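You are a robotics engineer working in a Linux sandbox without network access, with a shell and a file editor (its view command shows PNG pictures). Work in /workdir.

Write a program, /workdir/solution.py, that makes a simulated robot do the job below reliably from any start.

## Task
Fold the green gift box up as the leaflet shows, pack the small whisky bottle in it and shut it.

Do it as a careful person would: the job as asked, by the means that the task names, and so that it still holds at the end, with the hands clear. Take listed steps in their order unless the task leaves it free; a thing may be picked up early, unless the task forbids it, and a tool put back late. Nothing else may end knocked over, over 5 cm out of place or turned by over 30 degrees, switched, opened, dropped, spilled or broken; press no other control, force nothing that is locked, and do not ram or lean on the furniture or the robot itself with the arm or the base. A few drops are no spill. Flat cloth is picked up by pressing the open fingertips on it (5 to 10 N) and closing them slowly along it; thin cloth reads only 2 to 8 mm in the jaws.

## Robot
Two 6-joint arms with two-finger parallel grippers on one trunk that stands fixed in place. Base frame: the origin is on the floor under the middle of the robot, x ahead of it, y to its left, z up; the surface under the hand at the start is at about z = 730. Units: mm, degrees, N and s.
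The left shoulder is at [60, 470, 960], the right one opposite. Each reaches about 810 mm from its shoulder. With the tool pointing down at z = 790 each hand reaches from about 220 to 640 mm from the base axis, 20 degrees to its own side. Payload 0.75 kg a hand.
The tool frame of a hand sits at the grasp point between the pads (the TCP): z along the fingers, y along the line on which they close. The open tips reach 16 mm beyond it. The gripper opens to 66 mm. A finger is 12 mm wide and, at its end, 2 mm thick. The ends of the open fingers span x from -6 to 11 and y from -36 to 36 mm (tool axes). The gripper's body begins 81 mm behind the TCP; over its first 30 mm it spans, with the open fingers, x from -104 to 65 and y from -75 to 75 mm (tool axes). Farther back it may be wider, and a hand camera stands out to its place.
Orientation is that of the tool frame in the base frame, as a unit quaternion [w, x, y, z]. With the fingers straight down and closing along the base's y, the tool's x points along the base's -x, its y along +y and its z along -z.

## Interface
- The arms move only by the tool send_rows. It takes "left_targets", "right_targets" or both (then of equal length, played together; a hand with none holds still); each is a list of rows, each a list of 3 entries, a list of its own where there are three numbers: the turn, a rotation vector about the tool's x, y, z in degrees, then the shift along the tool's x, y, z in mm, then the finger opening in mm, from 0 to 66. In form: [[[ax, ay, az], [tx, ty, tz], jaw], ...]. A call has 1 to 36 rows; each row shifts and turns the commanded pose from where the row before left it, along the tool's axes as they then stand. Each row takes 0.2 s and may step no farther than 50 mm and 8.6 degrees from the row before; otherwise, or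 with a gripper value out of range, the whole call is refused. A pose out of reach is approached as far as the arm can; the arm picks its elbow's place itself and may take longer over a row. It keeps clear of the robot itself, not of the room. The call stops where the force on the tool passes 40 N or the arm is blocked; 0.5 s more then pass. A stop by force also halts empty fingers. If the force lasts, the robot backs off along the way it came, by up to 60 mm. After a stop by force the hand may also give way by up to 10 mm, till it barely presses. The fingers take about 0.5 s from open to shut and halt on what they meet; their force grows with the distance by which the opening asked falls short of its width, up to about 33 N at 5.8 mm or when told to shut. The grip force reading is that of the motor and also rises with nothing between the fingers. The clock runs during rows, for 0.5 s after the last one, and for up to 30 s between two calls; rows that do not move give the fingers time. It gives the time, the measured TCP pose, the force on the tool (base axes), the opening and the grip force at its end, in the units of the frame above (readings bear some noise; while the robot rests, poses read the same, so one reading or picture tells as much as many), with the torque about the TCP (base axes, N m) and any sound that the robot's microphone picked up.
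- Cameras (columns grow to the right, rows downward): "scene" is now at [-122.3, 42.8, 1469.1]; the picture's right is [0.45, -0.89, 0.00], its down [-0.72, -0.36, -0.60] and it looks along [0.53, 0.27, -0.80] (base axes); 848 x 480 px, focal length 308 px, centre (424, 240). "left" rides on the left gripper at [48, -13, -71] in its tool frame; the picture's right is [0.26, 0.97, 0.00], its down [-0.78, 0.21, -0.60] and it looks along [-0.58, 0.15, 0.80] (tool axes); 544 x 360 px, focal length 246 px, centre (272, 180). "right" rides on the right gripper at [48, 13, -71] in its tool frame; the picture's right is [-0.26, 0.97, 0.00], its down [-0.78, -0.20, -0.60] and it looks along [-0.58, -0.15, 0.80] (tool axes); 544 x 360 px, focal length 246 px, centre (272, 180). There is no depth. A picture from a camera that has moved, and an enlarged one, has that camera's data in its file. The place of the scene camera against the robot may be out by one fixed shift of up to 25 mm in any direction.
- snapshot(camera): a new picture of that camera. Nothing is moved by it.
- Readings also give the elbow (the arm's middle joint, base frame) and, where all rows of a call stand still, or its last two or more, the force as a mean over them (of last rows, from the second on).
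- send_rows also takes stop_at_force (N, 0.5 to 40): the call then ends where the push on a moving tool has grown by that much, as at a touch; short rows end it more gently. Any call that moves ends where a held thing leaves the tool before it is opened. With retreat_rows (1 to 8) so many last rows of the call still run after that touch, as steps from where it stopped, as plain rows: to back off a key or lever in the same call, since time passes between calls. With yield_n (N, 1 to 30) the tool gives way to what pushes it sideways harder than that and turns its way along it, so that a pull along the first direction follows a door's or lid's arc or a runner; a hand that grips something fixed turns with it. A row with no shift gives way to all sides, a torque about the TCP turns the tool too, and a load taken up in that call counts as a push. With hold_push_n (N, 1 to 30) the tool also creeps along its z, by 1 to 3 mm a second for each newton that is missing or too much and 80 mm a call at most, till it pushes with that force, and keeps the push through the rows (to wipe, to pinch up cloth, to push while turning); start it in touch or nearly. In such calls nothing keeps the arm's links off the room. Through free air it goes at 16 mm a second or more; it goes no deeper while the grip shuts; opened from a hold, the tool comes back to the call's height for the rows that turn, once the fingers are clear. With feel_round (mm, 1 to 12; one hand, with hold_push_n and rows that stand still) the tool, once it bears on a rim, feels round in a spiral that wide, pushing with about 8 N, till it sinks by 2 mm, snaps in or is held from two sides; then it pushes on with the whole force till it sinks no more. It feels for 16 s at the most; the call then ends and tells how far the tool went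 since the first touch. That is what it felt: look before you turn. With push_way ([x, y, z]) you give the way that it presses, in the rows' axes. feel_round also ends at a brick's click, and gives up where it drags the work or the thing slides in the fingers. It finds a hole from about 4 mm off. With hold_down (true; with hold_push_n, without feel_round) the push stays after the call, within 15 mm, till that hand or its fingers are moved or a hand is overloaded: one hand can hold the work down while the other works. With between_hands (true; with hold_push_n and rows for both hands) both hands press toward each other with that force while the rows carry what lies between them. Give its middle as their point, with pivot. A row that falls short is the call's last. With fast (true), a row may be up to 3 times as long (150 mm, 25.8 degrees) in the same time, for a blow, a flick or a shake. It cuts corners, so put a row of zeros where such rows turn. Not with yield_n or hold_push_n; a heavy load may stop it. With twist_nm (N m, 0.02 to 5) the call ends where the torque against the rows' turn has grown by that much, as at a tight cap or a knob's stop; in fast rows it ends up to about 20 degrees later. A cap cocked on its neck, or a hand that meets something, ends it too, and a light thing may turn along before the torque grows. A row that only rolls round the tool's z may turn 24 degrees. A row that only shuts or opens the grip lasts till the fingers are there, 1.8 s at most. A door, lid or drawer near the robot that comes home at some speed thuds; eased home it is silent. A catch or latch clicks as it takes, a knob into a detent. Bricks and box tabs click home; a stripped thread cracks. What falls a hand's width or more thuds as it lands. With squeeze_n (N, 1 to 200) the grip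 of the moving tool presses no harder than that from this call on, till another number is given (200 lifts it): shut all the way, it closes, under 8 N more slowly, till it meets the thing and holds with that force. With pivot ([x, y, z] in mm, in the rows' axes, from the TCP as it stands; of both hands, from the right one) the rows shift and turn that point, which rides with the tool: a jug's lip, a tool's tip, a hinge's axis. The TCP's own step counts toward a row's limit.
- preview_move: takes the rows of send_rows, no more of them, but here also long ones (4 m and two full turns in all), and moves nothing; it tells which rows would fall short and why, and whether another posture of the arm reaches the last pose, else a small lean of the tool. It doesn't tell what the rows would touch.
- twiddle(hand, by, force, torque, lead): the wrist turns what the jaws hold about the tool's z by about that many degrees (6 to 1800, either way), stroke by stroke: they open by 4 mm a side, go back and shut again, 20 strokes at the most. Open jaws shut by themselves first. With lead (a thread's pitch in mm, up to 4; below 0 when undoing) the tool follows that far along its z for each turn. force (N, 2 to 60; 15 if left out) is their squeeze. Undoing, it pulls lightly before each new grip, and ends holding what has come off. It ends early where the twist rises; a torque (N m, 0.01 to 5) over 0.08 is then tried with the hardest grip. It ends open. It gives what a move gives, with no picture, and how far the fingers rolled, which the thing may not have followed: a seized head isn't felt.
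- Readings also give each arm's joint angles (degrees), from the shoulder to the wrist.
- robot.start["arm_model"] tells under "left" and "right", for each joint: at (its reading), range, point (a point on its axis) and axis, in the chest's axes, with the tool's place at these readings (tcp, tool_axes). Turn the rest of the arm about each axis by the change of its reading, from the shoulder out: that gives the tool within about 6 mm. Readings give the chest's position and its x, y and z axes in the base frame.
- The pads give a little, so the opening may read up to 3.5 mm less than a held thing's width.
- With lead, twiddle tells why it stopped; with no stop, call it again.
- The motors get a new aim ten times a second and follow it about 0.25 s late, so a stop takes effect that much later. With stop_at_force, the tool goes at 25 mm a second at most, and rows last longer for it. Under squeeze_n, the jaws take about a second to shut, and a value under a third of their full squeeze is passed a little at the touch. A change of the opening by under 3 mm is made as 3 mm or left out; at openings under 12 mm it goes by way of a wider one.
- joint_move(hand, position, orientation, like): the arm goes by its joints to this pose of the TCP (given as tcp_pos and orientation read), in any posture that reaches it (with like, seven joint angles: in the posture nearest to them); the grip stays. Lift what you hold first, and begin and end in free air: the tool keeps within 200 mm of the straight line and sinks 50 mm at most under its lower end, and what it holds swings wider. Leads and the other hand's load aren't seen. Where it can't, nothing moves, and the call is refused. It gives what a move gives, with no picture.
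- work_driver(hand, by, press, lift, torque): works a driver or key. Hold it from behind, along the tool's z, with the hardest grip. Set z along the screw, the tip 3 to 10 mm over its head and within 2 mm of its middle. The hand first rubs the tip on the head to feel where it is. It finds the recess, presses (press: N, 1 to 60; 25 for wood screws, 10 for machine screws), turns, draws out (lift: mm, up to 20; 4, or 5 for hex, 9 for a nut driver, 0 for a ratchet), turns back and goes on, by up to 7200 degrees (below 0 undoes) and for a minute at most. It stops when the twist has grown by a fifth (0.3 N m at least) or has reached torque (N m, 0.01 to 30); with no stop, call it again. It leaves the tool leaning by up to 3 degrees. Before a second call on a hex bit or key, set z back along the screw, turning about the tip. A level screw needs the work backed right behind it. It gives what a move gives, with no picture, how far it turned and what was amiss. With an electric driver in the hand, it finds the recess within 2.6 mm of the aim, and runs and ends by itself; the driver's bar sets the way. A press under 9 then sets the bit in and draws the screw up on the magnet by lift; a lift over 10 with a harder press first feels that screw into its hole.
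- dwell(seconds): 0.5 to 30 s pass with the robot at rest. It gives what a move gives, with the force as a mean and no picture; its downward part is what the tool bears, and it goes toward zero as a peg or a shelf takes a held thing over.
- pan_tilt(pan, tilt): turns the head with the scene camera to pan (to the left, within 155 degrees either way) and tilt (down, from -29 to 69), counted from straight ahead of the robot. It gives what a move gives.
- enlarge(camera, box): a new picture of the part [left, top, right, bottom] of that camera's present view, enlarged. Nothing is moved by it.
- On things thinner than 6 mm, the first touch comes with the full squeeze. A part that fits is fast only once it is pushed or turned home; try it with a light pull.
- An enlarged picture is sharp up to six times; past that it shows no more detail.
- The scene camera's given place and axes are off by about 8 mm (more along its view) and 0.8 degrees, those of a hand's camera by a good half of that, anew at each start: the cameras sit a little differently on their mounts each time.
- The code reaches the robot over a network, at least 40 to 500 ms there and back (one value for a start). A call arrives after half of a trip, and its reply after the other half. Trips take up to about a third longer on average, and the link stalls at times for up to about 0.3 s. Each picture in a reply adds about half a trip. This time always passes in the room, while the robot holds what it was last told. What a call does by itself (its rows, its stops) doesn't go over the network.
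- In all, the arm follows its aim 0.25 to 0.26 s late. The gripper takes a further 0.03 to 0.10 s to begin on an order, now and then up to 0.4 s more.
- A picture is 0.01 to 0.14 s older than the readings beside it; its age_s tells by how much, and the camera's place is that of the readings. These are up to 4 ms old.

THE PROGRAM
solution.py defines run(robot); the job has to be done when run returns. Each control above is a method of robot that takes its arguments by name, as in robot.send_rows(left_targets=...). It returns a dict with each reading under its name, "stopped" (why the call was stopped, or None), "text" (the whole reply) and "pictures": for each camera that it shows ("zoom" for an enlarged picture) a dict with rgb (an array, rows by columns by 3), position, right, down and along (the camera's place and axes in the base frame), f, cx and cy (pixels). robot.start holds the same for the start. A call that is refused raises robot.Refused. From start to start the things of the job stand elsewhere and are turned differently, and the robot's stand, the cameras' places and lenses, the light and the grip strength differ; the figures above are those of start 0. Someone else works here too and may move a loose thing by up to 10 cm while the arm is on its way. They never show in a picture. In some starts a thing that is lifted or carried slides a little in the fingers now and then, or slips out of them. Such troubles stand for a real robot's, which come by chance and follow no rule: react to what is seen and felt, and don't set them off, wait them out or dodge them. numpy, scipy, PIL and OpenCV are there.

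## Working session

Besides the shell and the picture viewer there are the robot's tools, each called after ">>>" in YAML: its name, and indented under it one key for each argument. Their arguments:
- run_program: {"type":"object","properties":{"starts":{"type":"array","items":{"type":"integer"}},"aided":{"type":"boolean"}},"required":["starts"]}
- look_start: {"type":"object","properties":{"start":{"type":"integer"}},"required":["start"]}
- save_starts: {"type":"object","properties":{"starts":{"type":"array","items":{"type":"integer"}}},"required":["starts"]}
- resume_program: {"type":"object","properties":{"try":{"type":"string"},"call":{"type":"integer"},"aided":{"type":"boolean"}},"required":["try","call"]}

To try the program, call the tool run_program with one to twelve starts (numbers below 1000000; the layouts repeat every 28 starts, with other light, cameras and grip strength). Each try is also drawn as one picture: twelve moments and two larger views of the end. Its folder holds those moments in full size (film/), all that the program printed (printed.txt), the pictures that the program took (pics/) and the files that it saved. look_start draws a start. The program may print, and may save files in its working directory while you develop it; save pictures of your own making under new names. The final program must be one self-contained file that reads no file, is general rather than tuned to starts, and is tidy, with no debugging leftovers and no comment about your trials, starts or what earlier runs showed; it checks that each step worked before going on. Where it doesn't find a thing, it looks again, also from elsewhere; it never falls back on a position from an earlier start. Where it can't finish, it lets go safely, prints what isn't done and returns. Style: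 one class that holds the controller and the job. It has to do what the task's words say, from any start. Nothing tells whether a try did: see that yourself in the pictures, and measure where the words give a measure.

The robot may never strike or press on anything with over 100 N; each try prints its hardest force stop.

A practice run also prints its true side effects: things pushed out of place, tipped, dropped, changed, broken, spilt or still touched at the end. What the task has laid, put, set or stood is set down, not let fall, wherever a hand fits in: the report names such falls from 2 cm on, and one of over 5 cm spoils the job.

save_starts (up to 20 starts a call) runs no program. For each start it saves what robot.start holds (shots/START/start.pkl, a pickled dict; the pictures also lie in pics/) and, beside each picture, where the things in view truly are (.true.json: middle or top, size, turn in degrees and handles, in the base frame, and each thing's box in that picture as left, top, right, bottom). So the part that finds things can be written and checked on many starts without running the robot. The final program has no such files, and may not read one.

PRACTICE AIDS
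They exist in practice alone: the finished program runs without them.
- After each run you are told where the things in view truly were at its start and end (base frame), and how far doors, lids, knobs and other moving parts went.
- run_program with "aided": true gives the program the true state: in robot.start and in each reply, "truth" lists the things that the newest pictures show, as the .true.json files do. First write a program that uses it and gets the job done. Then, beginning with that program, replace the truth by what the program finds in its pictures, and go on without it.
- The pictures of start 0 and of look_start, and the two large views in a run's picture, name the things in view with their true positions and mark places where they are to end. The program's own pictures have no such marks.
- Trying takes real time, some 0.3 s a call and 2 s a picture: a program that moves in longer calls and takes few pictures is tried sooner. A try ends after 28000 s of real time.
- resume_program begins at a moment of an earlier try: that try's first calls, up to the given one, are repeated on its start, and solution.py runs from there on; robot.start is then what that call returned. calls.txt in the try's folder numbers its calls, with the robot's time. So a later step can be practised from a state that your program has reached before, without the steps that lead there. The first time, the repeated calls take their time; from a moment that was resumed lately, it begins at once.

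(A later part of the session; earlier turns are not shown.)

```bash
cd /workdir && sed -n 1,420p solution.py
```

```text
"""Folds the green roll-end gift box, lays the whisky bottle in it and shuts the lid.

Lengths are in mm, angles in degrees. The box frame has its origin in the middle of the box's floor at table height,
X along the long side, Y toward the lid and Z up. A hand's pose is that of the point between its fingertips.
"""
import re
from contextlib import suppress
from itertools import product
from types import SimpleNamespace

import cv2
import numpy as np
from scipy.optimize import least_squares, minimize
from scipy.spatial.transform import Rotation

HANDS = ("left", "right")
SIDE = {"left": -1, "right": 1}                          # sign of a hand's own side along the box's X
UP = np.array([0., 0., 1.])
TABLE = 730.
CARD = 1.6
EASY_PLACE = (388., 12.)                                 # where both hands reach all round the box
TIP = 16.                                                # the fingertips reach this far beyond the TCP
JOINTS = [0, 1, 3, 4, 5, 6]                              # entries of a joint reading that move
FRICTION = np.array([.3, 1.4, .41, .12, .09, .3])        # degrees that a joint trails (the second: per m of lever)
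SAG = np.array([0., 2.67, 1.23, 0., 1.6, 0.])            # degrees that a joint sags per m of the hand's lever
GIVE = np.array([.8, .216, .25, 3., 1.5, 5.])            # degrees that a joint yields per N m

# Outermost points of a hand, from its fingertips.
HULL = np.array([(0, 0, 0), (-104, 0, -112), (65, 0, -85)] + [(x, y, -97) for x in (-32, 32) for y in (-75, 75)])

# How far the readings may be out: an arm's six joints, its camera's place and turn, its base; the scene camera's.
ERROR_SPREAD = {**dict.fromkeys(HANDS, np.array([2, .5, .5, 4, 2.5, 2.5, 4, 4, 4, .4, .4, .4, 3, 3, 2])),
                "scene": np.array([16, 16, 16, .6, .6, .6])}
WOOD = np.array([-.2, .37])                              # usual log(green / red) and log(green / blue) of the table
EDGE_NOISE = 1.5                                         # pixels
BOTTLE_SEEN = .06                                        # least product of the whisky's and the cap's match
GRID = 3.                                                # spacing of the GROUND points, which cover the table top
GROUND = np.array([[(x, y, TABLE) for y in np.arange(-510, 511, GRID)] for x in np.arange(150, 820, GRID)])

# Rough outline of the flat blank.
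OUTLINE = np.array([(0, -81), (11, -92), (100, -90), (124, -75), (124, -48), (167, -45), (167, 45), (124, 48),
                    (124, 75), (100, 90), (78, 94), (105, 135), (105, 175), (68, 190), (65, 216), (46, 228)])
OUTLINE = np.float32([*OUTLINE, *OUTLINE[::-1] * [-1, 1]])

# Panels of the blank: the panel that each hangs on, the middle of its crease, and its outline when flat.
PANELS = {
    "floor": (None, (0, 0), [(80.8, -51), (80.8, 51)]),
    "front": ("floor", (0, -51), [(0, -81.4), (7.8, -84.6), (11, -92.4), (78.4, -92.4), (78.4, -51)]),
    "back": ("floor", (0, 51), [(78.4, 51), (78.4, 93)]),
    "lid": ("back", (0, 93), [(72.6, 93), (72.6, 192.3)]),
    "tuck": ("lid", (0, 192.3), [(67.8, 192.3), (67.8, 206), (65.5, 216), (57, 225.5), (46, 228.7)])}
PANELS = {name: (parent, crease, half + [(-x, y) for x, y in half[::-1] if x])
          for name, (parent, crease, half) in PANELS.items()}
PANELS.update({
    f"{hand} {name}": (parent.format(hand), (side * crease[0], crease[1]), [(side * x, y) for x, y in outline[::side]])
    for hand, side in SIDE.items() for name, (parent, crease, outline) in {
        "front ear": ("front", (78.4, -72.5), [(78.4, -91), (100.5, -89.5), (124.5, -75), (124.5, -56), (121, -52.5),
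                                               (78.4, -52.5)]),
        "back ear": ("back", (78.4, 72.5), [(78.4, 52.5), (121, 52.5), (124.5, 56), (124.5, 75), (100.5, 89.5),
                                            (78.4, 91)]),
        "outer": ("floor", (80.8, 0), [(80.8, -51), (122.8, -51), (122.8, 51), (80.8, 51)]),
        "top": ("{} outer", (122.8, 0), [(122.8, -48.5), (127.7, -48.2), (127.7, 48.2), (122.8, 48.5)]),
        "inner": ("{} top", (127.7, 0), [(127.7, -48.2), (167, -45.5), (167, 45.5), (127.7, 48.2)]),
        "wing": ("lid", (72.6, 142), [(72.6, 95), (81, 98), (90.5, 108), (105.3, 135.5), (105.3, 175.5),
                                      (72.6, 187)])}.items()})
CREASES = list(PANELS)[1:]
SQUARE = (80, 104)                                       # a crease that rests between these angles counts as folded

# Angles through which each kind of crease is looked for.
SWEEP = {"front": (0, 120), "back": (0, 120), "ear": (-60, 110), "outer": (0, 100), "top": (0, 100), "inner": (0, 100),
         "wing": (-20, 96), "lid": (-60, 95), "tuck": (-10, 110)}

# The whisky and the cap, as rings round the bottle's middle: x through its thickness, y across its width, z to the cap.
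RING = np.array([(np.cos(a), np.sin(a)) for a in np.radians(np.arange(7.5, 360, 15))])
WHISKY = np.array([(*point, z) for z, half in ((-63, (12.5, 27)), (12, (12.5, 27)), (22, (12, 22)))
                   for point in np.sign(RING) * np.abs(RING) ** .55 * half])
CAP = np.array([(*point, z) for z in (47.5, 66) for point in 12 * RING])

# Tilt of the bottle and height of its cap as it stands or lies, and as it may be propped on a wall of the box.
ON_TABLE, PROPPED = [(0, 123), (90, 15)], [(55, 82), (70, 56), (112, 16)]


class Failed(Exception):
    """A step could not be done."""


def unit(v):
    v = np.asarray(v, float)
    return v / np.maximum(np.linalg.norm(v, axis=-1, keepdims=True), 1e-9)


def turn(vector):
    """Rotation matrix of a rotation vector in degrees."""
    return cv2.Rodrigues(np.radians(np.asarray(vector, float)))[0]


def turn_of(matrix):
    """Rotation vector in degrees of a rotation matrix."""
    return np.degrees(Rotation.from_matrix(matrix).as_rotvec())


def nearest_rotation(matrix):
    u, _, vt = np.linalg.svd(matrix)
    return u @ vt


def cross(a, b):
    return a[..., [1, 2, 0]] * b[..., [2, 0, 1]] - a[..., [2, 0, 1]] * b[..., [1, 2, 0]]


def lean(tilt, heading, roll=0.):
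    """Tool axes with the fingers `tilt` off straight down toward `heading`; at roll 0 the hand camera is underneath."""
    return turn([0, 0, heading]) @ turn([0, 180 - tilt, 0]) @ turn([0, 0, roll])


DRAG = {hand: lean(25, 85 * side) for hand, side in SIDE.items()}      # tool axes for sliding the blank


def wrap(angle, period=360.):
    return (angle + period / 2) % period - period / 2


def fold(angles):
    """Turn and shift that take each panel from the flat blank to its place at these crease angles."""
    places = {}
    for name, (parent, (x, y), _) in PANELS.items():
        rot, shift = places.get(parent, (np.eye(3), np.zeros(3)))
        if parent:
            crease, outward = np.array([x, y, CARD / 2]), np.array([np.sign(x), 0 if x else np.sign(y), 0])
            bend = turn(cross(outward, UP) * angles.get(name, 0.))
            rot, shift = rot @ bend, shift + rot @ (crease - bend @ crease)
        places[name] = rot, shift
    return places




# -------------------------------------------------------------------- pictures

def view_of(picture):
    """A picture's camera, and its colours taken against the table top's, which cancels light and colour cast."""
    red, green, blue = cv2.split(cv2.GaussianBlur(picture["rgb"].astype(np.float32), (0, 0), .8) + 4)
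    chroma = np.log([green / red, green / blue])
    woody = (np.abs(chroma.T - WOOD).T < .18).all(axis=0) & (red > 70) & (red < 250)
    wood, light = (np.median(chroma[:, woody], axis=1), np.median(red[woody])) if woody.sum() > 999 else (WOOD, 150.)
    excess = green * np.float32(np.exp(-wood[0])) - red
    greener, yellower = (chroma.T - np.float32(wood)).T
    bright = np.maximum(red, green) / np.float32(light)
    pale = np.clip((greener - yellower - .12) / .1, 0, 1) * (greener < .33) * (bright > .65)
    excess[red > 252] = greener[red > 252] = yellower[red > 252] = 0
    card = (greener > .3) & (yellower > -.2)
    warm = (greener < .15) & (yellower - greener > -.11) & (bright > .3) | (red > 220)
    seams = cv2.morphologyEx(np.clip(greener, 0, .5), cv2.MORPH_BLACKHAT, np.ones((9, 9)))
    return SimpleNamespace(
        position=np.array(picture["position"], float),
        axes=nearest_rotation(np.c_[picture["right"], picture["down"], picture["along"]]),
        focus=picture["f"], centre=np.array([picture["cx"], picture["cy"]]) - .5,
        greener=greener, yellower=yellower, bright=bright, excess=excess, vote=card.astype(np.float32) - warm,
        amber=np.clip((yellower - .15) / .25, 0, 1), pale=pale, red=np.clip((-greener - .25) / .3, 0, 1),
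        seams=cv2.GaussianBlur(seams, (0, 0), 1.5))


def project(view, points):
    ahead = (points - view.position) @ view.axes
    return ahead[..., :2] / np.maximum(ahead[..., 2:], 5) * view.focus + view.centre


def sample(image, pixels):
    return cv2.remap(image, np.atleast_2d(pixels).reshape(len(pixels), -1, 2).astype(np.float32), None,
                     cv2.INTER_LINEAR).reshape(pixels.shape[:-1])


def paint(shape, polygons):
    mask = np.zeros(shape, np.uint8)
    for polygon in polygons:
        cv2.fillPoly(mask, [np.round(np.clip(polygon, -9999, 9999) * 8).astype(np.int32)], 1, shift=3)
    return mask


def placed(state):
    """Turns and shifts of all panels for a state: x, y, yaw, rise, two tilts, and the angles of the CREASES."""
    rots, shifts = map(np.array, zip(*fold(dict(zip(CREASES, state[6:]))).values()))
    whole = turn([state[4], state[5], 0]) @ turn([0, 0, state[2]])
    return whole @ rots, shifts @ whole.T + [state[0], state[1], TABLE + state[3]]


def carry(places, panels, points):
    return np.einsum("nij,nj->ni", places[0][panels], points) + places[1][panels]


def faces(places):
    """Corners of all panels in the base frame."""
    return [np.c_[outline, np.full(len(outline), CARD / 2)] @ rot.T + shift
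            for (_, _, outline), rot, shift in zip(PANELS.values(), *places)]


def border():
    """Points round all panels of the flat blank, with their panels and outward normals, and which lie on cut edges."""
    rows = []
    for number, (name, (parent, _, outline)) in enumerate(PANELS.items()):
        joined = [np.float32(other[2]) for key, other in PANELS.items() if key == parent or other[0] == name]
        for a, b in zip(np.array(outline), np.roll(outline, -1, axis=0)):
            count, outward = int(np.linalg.norm(b - a) / 3), unit([b[1] - a[1], a[0] - b[0]])
            for point in np.linspace(a, b, count + 2)[1:-1] if count > 1 else []:
                cut = all(cv2.pointPolygonTest(other, tuple(point + outward / 2), False) < 0 for other in joined)
                rows.append((number, [*point, 0], [*outward, 0], cut))
    return map(np.array, zip(*rows))


RIM_PANEL, RIM, RIM_OUT, RIM_CUT = border()
SHEETS = np.array([paint((512, 512), [np.array(outline) + 256]) for _, _, outline in PANELS.values()])


def hidden(view, places, points):
    """Which points have a panel between them and the camera."""
    eye, ends = (np.einsum("pji,pnj->pni", places[0], spots - places[1][:, None]) - CARD / 2 * UP
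                 for spots in (view.position, points))
    part = ends[..., 2:] / (ends - eye + 1e-9)[..., 2:]
    x, y, _ = np.clip(ends + part * (eye - ends) + 256.5, 0, 511).astype(int).T
    return ((SHEETS[np.arange(len(SHEETS)), y, x] > 0) & (part[..., 0].T > .008) & (part[..., 0].T < 1)).any(axis=1)


def edge_marks(view, state, reach):
    """Points of the box's silhouette, and where green gives way to the table within `reach` pixels of each."""
    places = placed(state)
    inner_face = ((view.position - places[1]) * places[0][:, :, 2]).sum(axis=1) > 0
    points = RIM + np.outer(inner_face[RIM_PANEL] * CARD, UP)
    pixels, along, beyond = (project(view, carry(places, RIM_PANEL, points + step))
                             for step in (0, cross(RIM_OUT, UP), RIM_OUT))
    normals = unit((along - pixels)[:, ::-1] * [1, -1])
    normals *= np.sign(((beyond - pixels) * normals).sum(axis=1, keepdims=True))
    mask = paint(view.vote.shape, [project(view, face) for face in faces(places)])
    outer = (sample(mask, pixels[:, None] + normals[:, None] * [[4], [7]]) == 0).all(axis=1)
    steps = np.arange(-reach - 7, reach + 8)
    lines = pixels[:, None] + normals[:, None] * steps[:, None]
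    vote, excess = sample(view.vote, lines), sample(view.excess, lines)
    middle = np.arange(7, len(steps) - 7)
    half = (excess[:, middle - 2] + excess[:, middle + 3]) / 2
    falls = (excess[:, middle] > half) & (excess[:, middle + 1] <= half)
    falls &= (vote[:, middle - 2] + vote[:, middle - 4] > 1.4) & (vote[:, middle + 5] + vote[:, middle + 7] < -1.4)
    found = steps[middle] + (excess[:, middle] - half) / np.maximum(excess[:, middle] - excess[:, middle + 1], 1e-3)
    found = np.where(falls, found, 999.)
    found = found[np.arange(len(found)), np.abs(found).argmin(axis=1)]
    keep = outer & (found < 999)
    return RIM_PANEL[keep], points[keep], (pixels + normals * found[:, None])[keep], normals[keep]


def fit(views, state, spread, reaches=(16, 10, 6, 3, 3)):
    """Draws a state onto the box's silhouettes. Gives it, its covariance and the number of edge points that agree."""
    free, prior, state = np.flatnonzero(spread), state, state.copy()
    for reach in reaches:
        marks = [edge_marks(view, state, reach) for view in views]

        def misfit(trial):
            places = placed(trial)
            return np.concatenate([((project(view, carry(places, panels, points)) - pixels) * normals).sum(axis=1)
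                                   for view, (panels, points, pixels, normals) in zip(views, marks)])

        left = begin = misfit(state)
        slopes = np.array([misfit(state + .1 * step) - begin for step in np.eye(len(state))[free]]).T * 10
        for scale in np.geomspace(reach, reach / 4, 6):
            weighted = slopes.T / (1 + (left / scale) ** 2) ** 2 / EDGE_NOISE ** 2
            covariance = np.linalg.inv(weighted @ slopes + np.diag(spread[free] ** -2.))
            step = covariance @ ((prior - state)[free] / spread[free] ** 2 - weighted @ begin)
            left = begin + slopes @ step
        state[free] += step
    return state, covariance, int((np.abs(left) < 1.2).sum())


def search(view, state, yaws):
    """Finds the box anywhere on the table, turned by one of the yaws, by matching its shape to what is green."""
    ground, eye = sample(view.vote, project(view, GROUND)), view.position
    best = -np.inf, state
    for yaw in yaws:
        trial = np.r_[state[:2], yaw, state[3:]]
        shadows = [eye + (face - eye) * (TABLE - eye[2]) / (face[:, 2:] - eye[2]) for face in faces(placed(trial))]
        shape = paint((201, 201), [(shadow[:, 1::-1] - state[1::-1]) / GRID + 100 for shadow in shadows])
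        match = cv2.filter2D(ground, -1, shape.astype(np.float32), borderType=cv2.BORDER_CONSTANT)
        trial[:2] = GROUND.reshape(-1, 3)[match.argmax(), :2]
        best = max(best, (match.max(), trial), key=lambda entry: entry[0])
    return best[1]


def likeness(view, state):
    """How well a state covers what is green, and has its brown cut edges on the seams that cross the green."""
    places = placed(state)
    cover = paint(view.vote[::2, ::2].shape, [project(view, face) / 2 for face in faces(places)])
    points = carry(places, RIM_PANEL, RIM + CARD / 2 * UP)
    outward = carry(places, RIM_PANEL, RIM + CARD / 2 * UP + RIM_OUT) - points
    shown = RIM_CUT & ((unit(view.position - points) * outward).sum(axis=1) > .1) & ~hidden(view, places, points)
    pixel = np.linalg.norm(view.position - places[1][0]) / view.focus
    area = view.vote[::2, ::2][cover > 0].sum() * (2 * pixel) ** 2
    return area + 60 * sample(view.seams, project(view, points[shown])).sum()


def scan(views, state, ranges):
    """Tries crease after crease through its range, lid and tuck flap also together, and keeps the likeliest."""
    for names in [("lid", "tuck")] * ("tuck" in ranges) + [(name,) for name in ranges] * 2:
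        grid = list(product(*[np.arange(ranges[name][0], ranges[name][1] + 1, 4.5 * len(names) - 2) for name in names]))
        trials = np.tile(state, (len(grid), 1))
        trials[:, [6 + CREASES.index(name) for name in names]] = grid
        state = max(trials, key=lambda trial: sum(likeness(view, trial) for view in views))
    return state


def bottle_parts(pose):
    """Whisky and cap in the base frame for a pose: the middle, a heading and a tilt (0 standing, 90 lying)."""
    rot = turn([0, 0, pose[3]]) @ turn([0, pose[4], 0])
    return WHISKY @ rot.T + pose[:3], CAP @ rot.T + pose[:3]


def bottle_match(views, pose):
    """For body and cap: how much more of its colour lies within its outline than round it, from -1 to 1.

    The body is amber, or amber and pale where its label faces the camera."""
    scales, weights = np.array([(.3, .6, .8, .92, 1.08, 1.2, 1.5), (.15, .15, .3, .4, -.45, -.3, -.25)])
    match = np.zeros(2)
    for view in views:
        rings = []
        for points in bottle_parts(pose):
            hull = cv2.convexHull(np.float32(project(view, points)))[:, 0] @ [1, 1j]
            run = np.cumsum(np.abs(hull - np.roll(hull, 1)))
            rim = np.interp(np.arange(80) / 80 * run[-1], run, hull, period=run[-1])
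            grown = rim.mean() + np.outer(scales, rim - rim.mean())
            rings.append(np.dstack([grown.real, grown.imag]))
        amber, pale, red = (sample(image, ring).mean(axis=1) @ weights
                            for image, ring in ((view.amber, rings[0]), (view.pale, rings[0]), (view.red, rings[1])))
        match += amber + np.clip(pale, 0, 4 * max(amber, 0)), red
    return match / len(views)


def fit_bottle(views, pose, loose=False):
    """Draws a pose onto the bottle, in height and tilt only if these are `loose`. Gives the match and the pose."""
    steps = np.diag([5, 5, -5, 10, 10])[[True, True, loose, True, loose]]
    options = {"initial_simplex": np.eye(len(steps) + 1, len(steps), -1), "xatol": .04, "fatol": 1e-3}
    for _ in range(3 if loose else 1):
        pose = pose + minimize(lambda by: -bottle_match(views, pose + by @ steps) @ [2, 1], np.zeros(len(steps)),
                               method="Nelder-Mead", options=options).x @ steps
    return bottle_match(views, pose).clip(0).prod(), pose


def search_bottle(views, rests):
    """Tries the bottle, in each way of resting, with its cap on every small red spot. Gives the best pose, or None."""
    poses = []
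    for view in views:
        size = 8 * view.focus / np.linalg.norm(view.position - [430, 150, TABLE + 70])
        spots = cv2.GaussianBlur(view.red, (0, 0), size * .7) - cv2.GaussianBlur(view.red, (0, 0), size * 2)
        spots[spots < cv2.dilate(spots, np.ones((15, 15)))] = 0
        for row, column in sorted(np.argwhere(spots > .08), key=lambda spot: -spots[tuple(spot)])[:40]:
            ray = view.axes @ np.r_[([column, row] - view.centre) / view.focus, 1]
            for tilt, height in rests:
                cap = view.position + ray * (TABLE + height - view.position[2]) / ray[2]
                if 200 < cap[0] < 700 and abs(cap[1]) < 450:
                    poses += [np.r_[cap + 57 * lean(-tilt, heading)[:, 2], heading, tilt]
                              for heading in (range(0, 360, 15) if tilt else range(0, 180, 20))]
    poses.sort(key=lambda pose: -bottle_match(views, pose).clip(0).prod())
    match, pose = max((fit_bottle(views, pose, pose[4] % 90 > 0) for pose in poses[:6]),
                      key=lambda entry: entry[0], default=(0, None))
    if match and 0 < abs(pose[4] - 90) < 10:
        match, pose = fit_bottle(views, np.r_[pose[:2], TABLE + 15, pose[3], 90])
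    return pose if match > BOTTLE_SEEN else None


def work_spot(view, bottle):
    """Place for the box at which the blank, the hands beside it and the bottle laid by are clear of other things."""
    clear = (np.hypot(view.greener, view.yellower) < .2) | (view.vote > 0) & (view.greener < .8)
    clear = np.maximum(clear, cv2.dilate(paint(clear.shape, [cv2.convexHull(np.float32(project(view, part)))
                                                             for part in bottle_parts(bottle)]), np.ones((9, 9))))
    blocked = cv2.morphologyEx(1 - sample(np.float32(clear), project(view, GROUND)), cv2.MORPH_OPEN, np.ones((4, 4)))
    room = np.array([(-108, -140), (-40, -342), (100, -342), (240, -80),
                     (240, 90), (205, 342), (-40, 342), (-108, 140)])
    needed = np.float32(paint((231, 231), [room[:, ::-1] / GRID + 115]))
    overlap = cv2.filter2D(blocked, -1, needed, borderType=cv2.BORDER_REPLICATE)
    x, y = GROUND[..., 0], GROUND[..., 1]
    cost = overlap + .02 * (x - EASY_PLACE[0]) ** 2 + .005 * (y - EASY_PLACE[1]) ** 2
    in_reach = (x > 356) & (x < 406) & (y > -106) & (y < 85)
    return GROUND[in_reach][cost[in_reach].argmin(), :2]
class GiftBoxJob:
    """Controller for the two arms and the steps of the job."""

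    def __init__(self, robot):
        self.robot = robot
        self.now = dict(robot.start)
        self.arm = {hand: self.new_arm(hand, robot.start["arm_model"][hand]) for hand in HANDS}
        for hand, arm in self.arm.items():
            arm.sent = self.reading(hand)
            arm.q = self.joints(hand)
            arm.goal = self.pose(hand)
            view, (tip, tool) = view_of(robot.start["pictures"][hand]), arm.sent
            arm.lens = (view.position - tip) @ tool, tool.T @ view.axes
        self.errors = {source: np.zeros(len(spread)) for source, spread in ERROR_SPREAD.items()}
        self.sightings = []
        self.box = self.bottle = self.place = self.siding = self.overview = self.seen = None
        self.crease = dict.fromkeys(CREASES, 0.)
        self.clicks, self.latched, self.laid = 0, set(), False

    # ---------------------------------------------------------------- kinematics

    def new_arm(self, hand, model):
        chest = np.array(self.now["chest position"], float)
        axes = nearest_rotation(np.array(model["tool_axes"]).T)
        return SimpleNamespace(
            zero=np.array(model["at"])[JOINTS], limits=np.array(model["range"])[JOINTS],
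            points=np.array(model["point"])[JOINTS] + chest, axes=unit(np.array(model["axis"])[JOINTS]),
            tip=np.array(model["tcp"]) + chest + TIP * axes[:, 2], tool=axes,
            offset=np.zeros(6), shift=np.zeros(3), way=np.zeros(6), doubt=2.,
            jaw=float(self.now[hand + "_grip_width"]), push=np.zeros(3))

    def chain(self, hand, q):
        """Fingertip, tool axes, and the joints' points and axes at the joint angles q."""
        arm = self.arm[hand]
        rot, shift, points, axes = np.eye(3), np.zeros(3), np.empty((6, 3)), np.empty((6, 3))
        for j in range(6):
            points[j], axes[j] = rot @ arm.points[j] + shift, rot @ arm.axes[j]
            rot = rot @ turn(arm.axes[j] * (q[j] - arm.zero[j]))
            shift = points[j] - rot @ arm.points[j]
        return rot @ arm.tip + shift, rot @ arm.tool, points, axes

    def solve(self, hand, position, axes, q):
        """Joint angles near q that reach a pose, and the miss in mm."""
```

View /workdir/runs/072_start75/film.png

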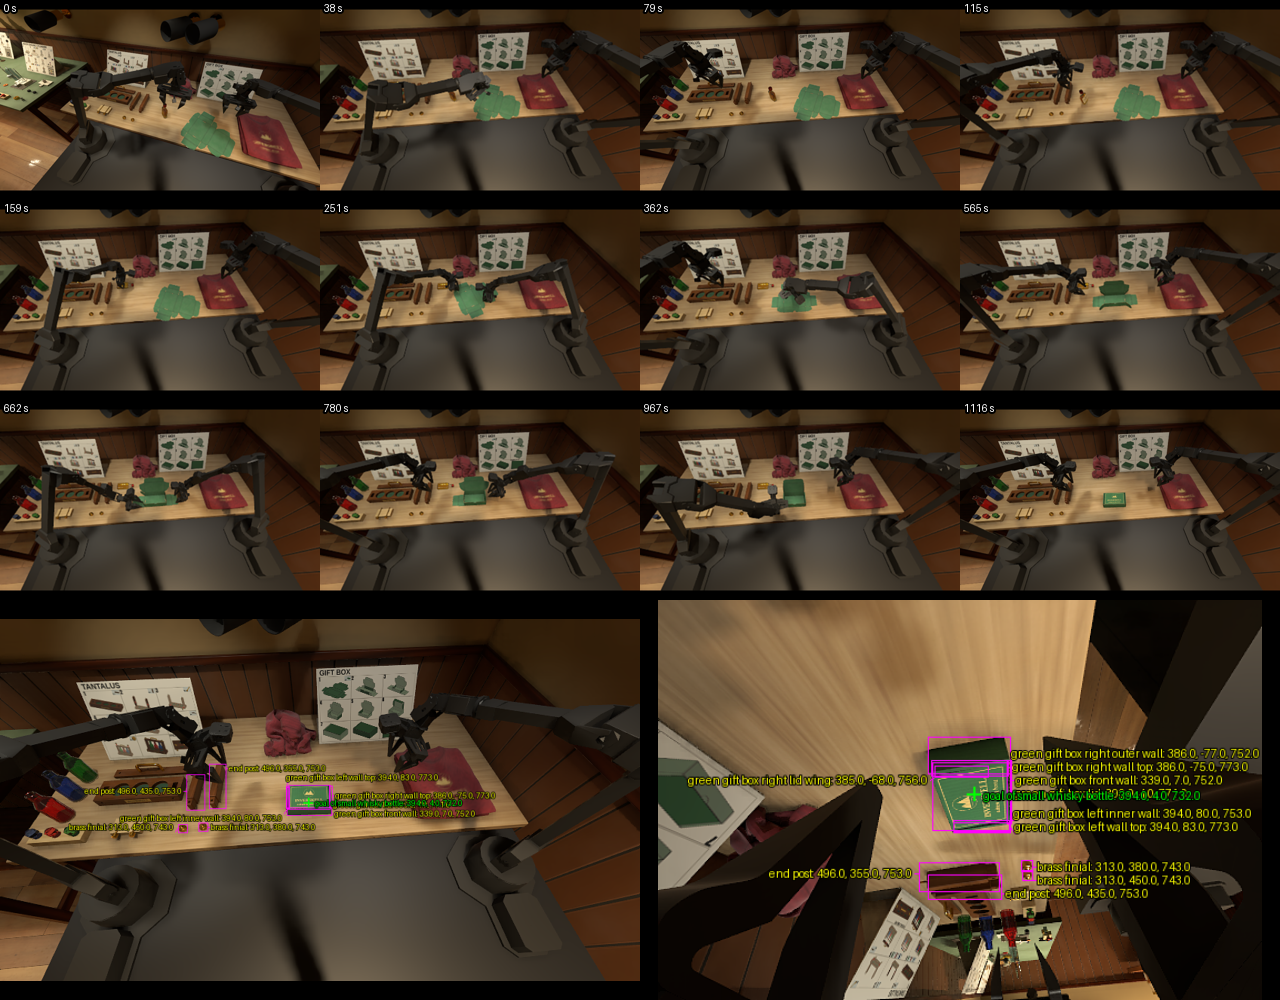

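```bash
cd /workdir && sed -n 420,900p solution.py
```

```text
        """Joint angles near q that reach a pose, and the miss in mm."""
        low, high = self.arm[hand].limits.T
        for _ in range(50):
            tip, tool, points, spins = self.chain(hand, q)
            miss = np.r_[position - tip, 200 * cv2.Rodrigues(axes @ tool.T)[0].ravel()]
            if np.abs(miss).max() < .03:
                break
            jacobian = np.c_[cross(spins, tip - points), 200 * spins].T
            step = np.degrees(np.linalg.solve(jacobian.T @ jacobian + 16 * np.eye(6), jacobian.T @ miss))
            q = np.clip(q + step / max(1, np.abs(step).max() / 20), low, high)
        return q, np.abs(miss).max()

    def posture(self, hand, position, axes):
        """Joint angles that reach a pose with the elbow up and the wrist bent forward, or None."""
        arm, side = self.arm[hand], SIDE[hand]
        wrist = position - 216 * axes[:, 2] - arm.points[1]
        bend = np.degrees(np.arccos(min(np.linalg.norm(wrist) / 606, .98)))
        sink = np.degrees(np.arctan2(-wrist[2], np.hypot(*wrist[:2])))
        q = np.array([side * np.degrees(np.arctan2(wrist[1], wrist[0])), 78.8 + sink - bend, 11.2 + 2 * bend, 0, 0, 0])
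        along = axes[:, 2] @ self.chain(hand, q)[1]
        q[3:5] = np.degrees([side * np.arctan2(along[1], along[0]), np.arccos(np.clip(along[2], -1, 1))])
        q[5] = side * turn_of(self.chain(hand, q)[1].T @ axes)[2]
        q, miss = self.solve(hand, position, axes, np.clip(q, *arm.limits.T))
        return q if miss < 1 and (np.abs(q[[3, 5]]) < 172).all() else None

    def roomy(self, hand, position, axes):
        """Whether a pose can be reached with some play left in every joint."""
        q, arm = self.posture(hand, position, axes), self.arm[hand]
        return (q is not None and (q > arm.limits[:, 0] + 3).all() and (q < arm.limits[:, 1] - 3).all()
                and abs(q[4]) > 12 and np.linalg.norm(position - 216 * axes[:, 2] - arm.points[1]) < 588)

    def within_reach(self, hand, position, axes):
        """The position, drawn toward the middle of the hand's range as far as is needed; None if that does not help."""
        places = np.linspace(position, [370, -150 * SIDE[hand], position[2]], 11)
        return next((place for place in places if place[0] > 300 and self.roomy(hand, place, axes)), None)

    def reading(self, hand):
        """Fingertip pose as the motors tell it."""
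        w, x, y, z = self.now[hand + "_orientation"]
        axes = Rotation.from_quat([x, y, z, w]).as_matrix()
        return np.array(self.now[hand + "_tcp_pos"]) + TIP * axes[:, 2], axes

    def joints(self, hand):
        return self.solve(hand, *self.reading(hand), np.array(self.now[hand + "_joint angles"])[JOINTS])[0]

    def pose(self, hand):
        """Fingertip pose with the arm's errors taken into account."""
        tip, tool = self.chain(hand, self.joints(hand) + self.arm[hand].offset)[:2]
        return tip + self.arm[hand].shift, tool

    # ---------------------------------------------------------------- motion

    def call(self, control, **arguments):
        reply = getattr(self.robot, control)(**arguments)
        self.now.update(reply)
        self.clicks += bool(re.search(r"heard:.*click", reply["text"]))
        return reply

    def command(self, hand, q, push=np.zeros(3)):
        """Pose to command for the joint angles q: it leads each joint by its friction, its sag and the push."""
        arm = self.arm[hand]
        tip, tool, points, spins = self.chain(hand, q)
        levers = cross(spins, tip - 100 * tool[:, 2] - points)[:, 2] / 1000
        lead = arm.way * FRICTION * [1, abs(levers[1]), 1, 1, 1, 1] + SAG * levers
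        lead += GIVE * (cross(spins, tip - points) @ push) / 1000
        return self.chain(hand, np.clip(q + lead, *(arm.limits + [.3, -.3]).T))[:2]

    def learn(self, hand):
        """The robot does not tell the pose that it was last commanded; where a free hand has come to rest shows it."""
        arm = self.arm[hand]
        (sent, sent_axes), (seen, seen_axes) = arm.sent, self.command(hand, self.joints(hand))
        gap = np.linalg.norm(seen - sent) + 1e-6
        if gap > 9 and seen[2] > TABLE + 190:                  # up there nothing can be holding the hand back
            arm.doubt = 9.
        gain = arm.doubt / (arm.doubt + 1) * min(1, (2 + 5 * arm.doubt) / gap)
        arm.sent = sent + gain * (seen - sent), turn(gain * turn_of(seen_axes @ sent_axes.T)) @ sent_axes
        arm.doubt = (1 - gain) * arm.doubt + .08

    def row(self, hand, position, axes, jaw, push):
        """Rows that bring a hand to a pose."""
        arm = self.arm[hand]
        q, miss = self.solve(hand, position - arm.shift, axes, arm.q + arm.offset)
        if miss > 5:
            raise Failed(f"the {hand} hand cannot reach {np.round(position)}")
        q = q - arm.offset
        moves = np.abs(q - arm.q) > .04
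        arm.way = np.where(moves, np.sign(q - arm.q), arm.way)
        arm.q = np.where(moves, q, arm.q)
        (aim, aim_axes), (sent, sent_axes) = self.command(hand, q, push), arm.sent
        shift = aim - TIP * aim_axes[:, 2] - (sent - TIP * sent_axes[:, 2])
        spin = turn_of(sent_axes.T @ aim_axes)
        count = int(max(np.linalg.norm(shift) // 49.5, np.linalg.norm(spin) // 8.5)) + 1
        arm.sent, arm.goal, arm.jaw, arm.push = (aim, aim_axes), (position, axes), jaw, push
        return [[(spin / count).tolist(), ((sent_axes @ turn(spin * k / count)).T @ shift / count).tolist(), float(jaw)]
                for k in range(count)]

    def rows(self, paths):
        """Rows of equal number for the hands' paths, and for each row the number of its path entry."""
        rows, entries = {hand: [] for hand in paths}, []
        before = {hand: SimpleNamespace(**vars(self.arm[hand])) for hand in paths}
        for k in range(max(map(len, paths.values()))):
            for hand, path in paths.items():
                try:
                    rows[hand] += self.row(hand, *path[k]) if k < len(path) else []
                except Failed:
                    self.arm.update(before)
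                    raise
            entries += [k] * (max(map(len, rows.values())) - len(entries))
            for hand, own in rows.items():
                own += [[[0, 0, 0], [0, 0, 0], self.arm[hand].jaw]] * (len(entries) - len(own))
        return rows, entries

    def play(self, paths, free=True, carrying=False, **options):
        """Runs lists of (position, axes, jaw, push), one entry a row, for one hand or for both together.

        A `free` hand ends touching nothing."""
        for hand in paths:
            if not self.arm[hand].push.any():
                self.arm[hand].q = self.joints(hand)
        rows, entries = self.rows(paths)
        for k in range(0, len(entries), 36):
            targets = {hand + "_targets": own[k:k + 36] for hand, own in rows.items()}
            stopped = self.call("send_rows", **targets, **options)["stopped"]
            for hand in re.findall(r"(left|right) hand out of reach", self.now["text"]):
                self.arm[hand].doubt = 9.
            if stopped:
                holds = {hand: self.line(hand, push=arm.push) for hand, arm in self.arm.items()}
                for hand, arm in self.arm.items():              # a stop has both arms stay where they are
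                    arm.goal, arm.push, arm.way, arm.doubt = self.pose(hand), np.zeros(3), np.zeros(6), 9.
                    arm.sent = self.command(hand, self.joints(hand))
                number = re.search(r"row (\d+)", stopped)
                if carrying or not number or "left the tool" not in stopped:
                    raise Failed(stopped)
                rest = entries[min(k + int(number[1]), len(entries) - 1)]      # card has snapped out of a pinch: go on
                paths = {hand: path[rest:] or path[-1:] for hand, path in {**holds, **paths}.items()}
                return self.play(paths, False, **options)
        for hand in paths:
            if free and not carrying and not self.arm[hand].push.any():
                self.learn(hand)

    def line(self, start, position=None, axes=None, jaw=None, push=None, speed=25., spin=6., ease=True):
        """Path from a path entry (or a hand's present goal) to a pose, at `speed` mm and `spin` degrees a row."""
        if isinstance(start, str):
            arm = self.arm[start]
            start = (*arm.goal, arm.jaw, arm.push)
        old, old_axes, old_jaw, old_push = start
        new = old if position is None else np.asarray(position, float)
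        rotation = np.zeros(3) if axes is None else turn_of(old_axes.T @ axes)
        push = np.zeros(3) if push is None else np.asarray(push, float)
        rows = max(np.linalg.norm(new - old) / speed, np.linalg.norm(rotation) / spin,
                   np.linalg.norm(push - old_push) / 4, 1)
        parts = np.linspace(0, 1, int(np.ceil(rows)) + 1)[1:]
        if ease and np.linalg.norm(new - old) * parts[0] > 6:
            parts = np.r_[parts[:-1], 1 - .45 * parts[0], 1 - .15 * parts[0], 1]
        return [(old + f * (new - old), old_axes @ turn(f * rotation), old_jaw if jaw is None else jaw,
                 old_push + f * (push - old_push)) for f in parts]

    def swing(self, hand, position, axes, jaw=None):
        """Path through free air along which the joints turn evenly, so that the wrist never meets its stops."""
        arm = self.arm[hand]
        begin, end = self.joints(hand) + arm.offset, self.posture(hand, position, axes)
        if end is None:
            raise Failed(f"the {hand} hand cannot reach {np.round(position)}")
        count = int(max(np.abs(end - begin).max() / 7, np.linalg.norm(position - arm.goal[0]) / 35)) + 1
        parts = np.r_[np.arange(1, count) / count, 1 - .45 / count, 1 - .15 / count, 1]
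        path, first, last = [], arm.goal[0][2] + (HULL @ arm.goal[1][2]).min(), position[2] + (HULL @ axes[2]).min()
        for f in parts:
            tip, tool = self.chain(hand, begin + f * (end - begin))[:2]
            tip[2] = max(tip[2], first + f * (last - first) - (HULL @ tool[2]).min())
            path.append((tip, tool, arm.jaw if jaw is None else jaw, np.zeros(3)))
        return path

    def route(self, hand, *legs):
        """Path through several legs, each a dict of the arguments of line()."""
        path = []
        for k, leg in enumerate(legs):
            path += self.line(path[-1] if path else hand, **{"ease": k == len(legs) - 1, **leg})
        return path

    def go(self, hand, position=None, axes=None, jaw=None, free=True, **how):
        self.play({hand: self.line(hand, position, axes, jaw, **how)}, free)

    def miss(self, hand):
        return self.pose(hand)[0] - self.arm[hand].goal[0]

    def compliance(self, hand):
        """How far a hand yields to a force, in mm per N."""
        arm = self.arm[hand]
        tip, _, points, spins = self.chain(hand, arm.q + arm.offset)
        levers = cross(spins, tip - points)
        return levers.T * np.radians(GIVE) @ levers / 1000

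    def effort(self, hand):
        """Force with which a hand bears on what it touches, from the push asked for and from how far it falls short."""
        return self.arm[hand].push - np.linalg.solve(self.compliance(hand), self.miss(hand))

    def settle(self, *hands, within=1.2):
        """Corrects free hands until they stand on their goals."""
        for _ in range(4):
            off = [hand for hand in hands if np.linalg.norm(self.miss(hand)) > within]
            if not off:
                return
            self.play({hand: self.line(hand) for hand in off})

    # ---------------------------------------------------------------- box frame

    def at(self, x, y, z):
        """Point of the box frame in the base frame."""
        return self.way(x, y, z) + [self.box[0], self.box[1], TABLE]

    def local(self, point):
        return (np.asarray(point) - self.at(0, 0, 0)) @ turn([0, 0, self.box[2]])

    def way(self, x, y, z):
        """Direction of the box frame in the base frame."""
        return turn([0, 0, self.box[2]]) @ [x, y, z]

    def spot(self, panel, x, y, out, angles):
        """Base-frame place of the flat blank's point (x, y), `out` mm off the panel's outer face, at these angles."""
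        rot, shift = fold(angles)[panel]
        return self.at(*(rot @ [x, y, -out] + shift))

    def aimed(self, tilt, heading, roll=0.):
        """lean() with the heading counted from the box's X."""
        return lean(tilt, heading + self.box[2], roll)

    # ---------------------------------------------------------------- cameras

    def camera(self, source, told, errors):
        """True place and axes of a camera, from what it tells (for a hand: the joint angles) and from its errors."""
        if source == "scene":
            return told[0] + errors[:3], turn(errors[3:]) @ told[1]
        tip, tool = self.chain(source, told + errors[:6])[:2]
        place, axes = self.arm[source].lens
        return tip + tool @ (place + errors[6:9]) + errors[12:], tool @ turn(errors[9:12]) @ axes

    def corrected(self, source, picture):
        view = view_of(picture)
        view.source, view.told = source, (view.position, view.axes)
        if source != "scene":
            place, axes = self.arm[source].lens
            tool = view.axes @ axes.T
            view.told = self.solve(source, view.position - tool @ place, tool, self.joints(source))[0]
        view.position, view.axes = self.camera(source, view.told, self.errors[source])
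        return view

    def sighting(self, view):
        """Pose of the flat blank as one picture has it, with its weight, or None."""
        state = search(view, self.state(), self.box[2] + np.arange(-9, 10, 3))
        spread = np.r_[30, 30, 10, 30, 6, 6, np.zeros(len(CREASES))]
        state, covariance, agreeing = fit([view], state, spread, (20, 14, 9, 5, 3, 3))
        if agreeing < 90:
            return None
        rot, shift = (part[0] for part in placed(state))
        order = np.ix_(*[[0, 1, 3, 4, 5, 2]] * 2)
        return SimpleNamespace(
            source=view.source, told=view.told, rot=view.axes.T @ rot, shift=(shift - view.position) @ view.axes,
            weight=np.linalg.inv(np.linalg.cholesky(covariance[order] + np.diag([.3, .3, .3, .08, .08, .08]) ** 2)))

    def adjust(self):
        """Finds the errors of arms and cameras that make all sightings agree; each batch saw the blank in one place."""
        spread = np.concatenate([*ERROR_SPREAD.values()])

        def split(values):
            *errors, poses = np.split(values, np.cumsum([*map(len, ERROR_SPREAD.values())]))
            return dict(zip(ERROR_SPREAD, errors)), poses.reshape(-1, 3)

        def misfit(values):
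            errors, poses = split(values)
            parts = [values[:len(spread)] / spread]
            for (_, batch), (x, y, yaw) in zip(self.sightings, poses):
                for seen in batch:
                    position, axes = self.camera(seen.source, seen.told, errors[seen.source])
                    tilt = np.degrees(cv2.Rodrigues(axes @ seen.rot @ turn([0, 0, -yaw]))[0].ravel())
                    parts.append(seen.weight @ np.r_[position + axes @ seen.shift - [x, y, TABLE], tilt])
            return np.concatenate(parts)

        begin = np.concatenate([*self.errors.values()] + [pose for pose, _ in self.sightings])
        rough = least_squares(misfit, begin, max_nfev=5).x
        self.errors, poses = split(least_squares(misfit, rough, loss="cauchy", f_scale=3., max_nfev=12).x)
        self.box = poses[-1]
        for hand, arm in self.arm.items():
            arm.offset, arm.shift = self.errors[hand][:6], self.errors[hand][12:]
            arm.goal = self.pose(hand)

    def state(self):
        return np.r_[self.box, 0, 0, 0, [self.crease[name] for name in CREASES]]

    def look(self, source, middle=None, width=232):
        """New picture of a camera; that of the scene camera is enlarged round a point, if one is given."""
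        if middle is None:
            return self.corrected(source, self.call("snapshot", camera=source)["pictures"][source])
        size = np.array([width, width * 480 // 848])
        corner = np.clip(project(self.overview, middle) - size / 2, 0, [848, 480] - size).astype(int)
        box = [*corner.tolist(), *(corner + size).tolist()]
        return self.corrected(source, self.call("enlarge", camera=source, box=box)["pictures"]["zoom"])

    def look_at_box(self):
        corners = np.concatenate(faces(placed(self.state())))
        return self.look("scene", (corners.min(axis=0) + corners.max(axis=0)) / 2)

    def look_at_bottle(self, pose):
        return [self.look("scene", pose[:3], 170), self.look("left")]

    def locate(self, ranges=None, hands=()):
        """Finds the box and the angles of the creases that `ranges` names; gives how far it has moved."""
        ranges, before = ranges or {}, self.box
        spread = np.r_[12, 12, 6, 0, 0, 0, [8. if name in ranges else 1. for name in CREASES]]
        for attempt in range(3):
            if attempt == 2 or before is None:
                self.overview = self.look("scene")
                self.box = np.array([400., 0., 0.]) if self.box is None else self.box
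                self.box = search(self.overview, self.state(), range(-180, 180, 6))[:3]
            views = [self.look_at_box()] + [self.look(hand) for hand in (HANDS if attempt else hands)]
            near = fit(views, self.state(), spread)[0]
            anywhere = fit(views, search(views[0], self.state(), self.box[2] + np.arange(-30, 31, 5)), spread)[0]
            fits = [fit(views, scan(views, guess, ranges), np.r_[spread[:6], np.sqrt(spread[6:])], (8, 5, 3, 3))
                    for guess in [near] + [anywhere] * bool(np.abs(anywhere - near)[:3].max() > 2)]
            scores = [sum(likeness(view, state) for view in views) for state, _, _ in fits]
            state, covariance, agreeing = fits[-1] if scores[-1] > scores[0] + 400 else fits[0]
            moved = np.linalg.norm(state[:2] - self.box[:2])
            self.box, self.seen = state[:3], views[0]
            if agreeing > 90 and np.diag(covariance)[:3].max() < 1.5 and moved < 40:
                self.crease.update({name: state[6 + CREASES.index(name)] for name in ranges})
                change = np.zeros(3) if before is None else self.box - before
                return np.linalg.norm(change[:2]) + 2 * abs(wrap(change[2]))
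        self.box = before
        raise Failed("the box is not to be seen")

    def check_still(self):
        """Fails if the box no longer stands where it was last found."""
        view = self.look_at_box()
        found = search(view, self.state(), self.box[2] + np.arange(-40, 41, 8))
        if likeness(view, found) > likeness(view, self.state()) + 2000:
            raise Failed("the box has been moved")

    def find_bottle(self):
        """Finds the bottle and makes sure of it from above, with the left hand's camera and the scene camera."""
        axes = lean(0, -90)
        for source in "scene", "scene", "left", "right":
            guess = search_bottle([self.look(source)], ON_TABLE)
            for _ in range(3):
                if guess is None:
                    break
                above = self.within_reach("left", np.r_[guess[:2], TABLE + 195] + 45 * axes[:, 0], axes)
                self.play({"left": self.swing("left", above, axes, 66.)})
                self.bottle = search_bottle(self.look_at_bottle(guess), ON_TABLE + PROPPED * bool(self.latched))
                if self.bottle is not None and np.linalg.norm((self.bottle - guess)[:2]) < 25:
                    return
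                guess = self.bottle
            self.stand_aside(*HANDS)
        raise Failed("the bottle is not to be seen")

    def stand_aside(self, *hands):
        self.play({hand: self.swing(hand, np.array([330., -390. * side, TABLE + 290]), lean(5, 30 * side), 66.)
                   for hand, side in SIDE.items() if hand in hands})

    def calibrate(self, height):
        """Has every camera look at the flat blank, the hands from several sides, to find the readings' errors."""
        for _ in range(3):
            batch = [self.sighting(self.seen)]
            for hand, side in SIDE.items():
                for tilt, heading, roll in ((38, 120, 180), (40, 120, 90), (30, 0, 135), (38, 30, -90), (20, 0, 45)):
                    axes = lean(tilt, heading * side, roll * side)
                    sight = axes @ turn([0, -20, 0]) @ UP
                    tip = self.at(0, 42, 0) - axes @ self.arm[hand].lens[0]
                    tip += sight * (TABLE + height - tip[2]) / sight[2]
                    position = self.within_reach(hand, tip, axes)
                    if position is not None:
                        self.play({hand: self.swing(hand, position, axes, 66.)})
                        batch.append(self.sighting(self.look(hand)))
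                self.stand_aside(hand)
            batch = [seen for seen in batch if seen]
            if self.locate() < 6 and all(sum(seen.source == hand for seen in batch) > 2 for hand in HANDS):
                self.sightings.append((self.box, batch))
                self.adjust()
                self.overview = self.look("scene")
                return
        raise Failed("the hands' cameras do not see the blank lie still")

    # ---------------------------------------------------------------- ways of using a hand

    @staticmethod
    def lower_pad(point, axes, jaw):
        """Where a hand stands when the end of its lower finger's pad is at the point."""
        return point + axes[:, 1] * np.sign(axes[2, 1]) * jaw / 2

    def approach(self, hand, position, axes, jaw, *more, watch=False):
        """Swings a free hand to a pose, goes on through more points and settles on the last.

        With `watch`, it first makes sure from that pose that the box is still there."""
        path = self.swing(hand, position, axes, jaw)
        if watch:
            self.play({hand: path})
            self.check_still()
            path = []
        for k, point in enumerate(more):
            path += self.line(path[-1] if path else hand, point, speed=20., ease=k == len(more) - 1)
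        self.play({hand: path})
        self.settle(hand)

    def withdraw(self, hand, *shifts):
        """Takes a hand off the work by these steps along the box's axes, and on to where its camera sees the box."""
        if self.arm[hand].push[2] < -4:
            self.go(hand, push=-2 * UP)
        position, axes = self.pose(hand)
        self.arm[hand].goal = position, axes
        steps = position + np.cumsum([self.way(*shift) for shift in shifts], axis=0)
        legs = [dict(position=step, speed=20. if k else 8.) for k, step in enumerate(steps)]
        self.play({hand: self.route(hand, *legs)}, free=False)
        path = self.swing(hand, np.array([370., -250. * SIDE[hand], TABLE + 210]), lean(18, 92 * SIDE[hand]))
        self.play({hand: path + self.line(path[-1], jaw=66.)})

    def backward(self, hand, length):
        """Step back along a hand's fingers, in the box's axes."""
        return -length * self.pose(hand)[1][:, 2] @ turn([0, 0, self.box[2]])

    def let_go(self):
        """Frees both hands and takes them away: back along their fingers, or else straight up."""
        if self.arm["left"].jaw == 0 and self.now["left_grip_width"] > 50:      # first lower the bottle till it rests
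            self.arm["left"].goal = position, _ = self.pose("left")
            with suppress(Failed, self.robot.Refused):
                self.play({"left": self.line("left", [*position[:2], TABLE + 5], speed=5.)}, False, stop_at_force=18)
        for back, hand in product((40, 0), HANDS[::-1]):
            self.arm[hand].goal = self.pose(hand)
            if self.pose(hand)[0][2] < TABLE + 190:
                with suppress(Failed, self.robot.Refused):
                    opened = self.line(hand, jaw=min(self.now[hand + "_grip_width"] + 20, 66.))[-1]
                    self.play({hand: self.line(hand) + [opened] * 3}, free=False, squeeze_n=200)
                    self.withdraw(hand, self.backward(hand, back) + 10 * UP, self.backward(hand, back / 2) + 50 * UP)

    def hold(self, hand, x, y, axes, jaw=60., force=18., height=CARD, watch=False):
        """Presses the box on the table with both fingertips."""
        over = self.at(x, y, height + 13)
        self.approach(hand, over - 90 * axes[:, 2] + 40 * UP, axes, jaw, over, watch=watch)
        self.press(hand, self.at(x, y, height + 1.5 + 6 * abs(axes[2, 0])), force)

    def press(self, hand, point, force):
        """Sets a hand down on a point and has it bear straight down with this force."""
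        self.go(hand, point, push=-8 * UP, speed=4.)
        self.go(hand, push=np.clip(self.arm[hand].push - self.effort(hand), -8, 8) - force * UP)

    def check_held(self):
        """Finds the box again once a hand holds it."""
        if self.locate() > 16:
            raise Failed("the box has moved under the hand")

    def check_followed(self, hand, trouble):
        """Fails if a hand or its fingers have been kept from where they were sent."""
        if np.linalg.norm(self.miss(hand)) > 9 or self.now[hand + "_grip_width"] > self.arm[hand].jaw + 5:
            raise Failed(trouble)

    def bear(self, hand, way, within=2.):
        """Pushes harder or less hard along a direction until a loaded hand stands on its goal."""
        for _ in range(8):
            short = -self.miss(hand) @ way
            if abs(short) < within or self.arm[hand].push @ way > 23:
                return
            more = np.clip(.7 * short / (way @ self.compliance(hand) @ way), -3, 3)
            self.go(hand, push=self.arm[hand].push + more * way)

    def set_jaw(self, hand, jaw):
        self.play({hand: self.line(hand, jaw=jaw) * 4}, free=False)

    def pinch(self, hand, grip, axes, *waypoints, watch=False):
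        """Comes in by these offsets from the grip, along the box's axes, and shuts the fingers on the card."""
        first, *more = (grip + self.way(*offset) for offset in waypoints)
        self.approach(hand, first, axes, 32., *more, grip, watch=watch)
        self.set_jaw(hand, 0.)

    def release(self, hand, *shifts):
        self.set_jaw(hand, 26.)
        self.withdraw(hand, *shifts)

    def pinch_front(self, hand):
        """Takes the upright front wall between the fingers: low while it is loose, else clear of wings and bottle."""
        side, (x, y) = SIDE[hand], (44, -84) if len(self.latched) == 2 else (15, -64)
        grip = self.spot("front", side * x, y, -CARD / 2, self.crease)
        self.pinch(hand, grip, self.aimed(41, 90 + 90 * side), (72 * side, 0, 103), (0, 0, 40), watch=True)
        return grip
```

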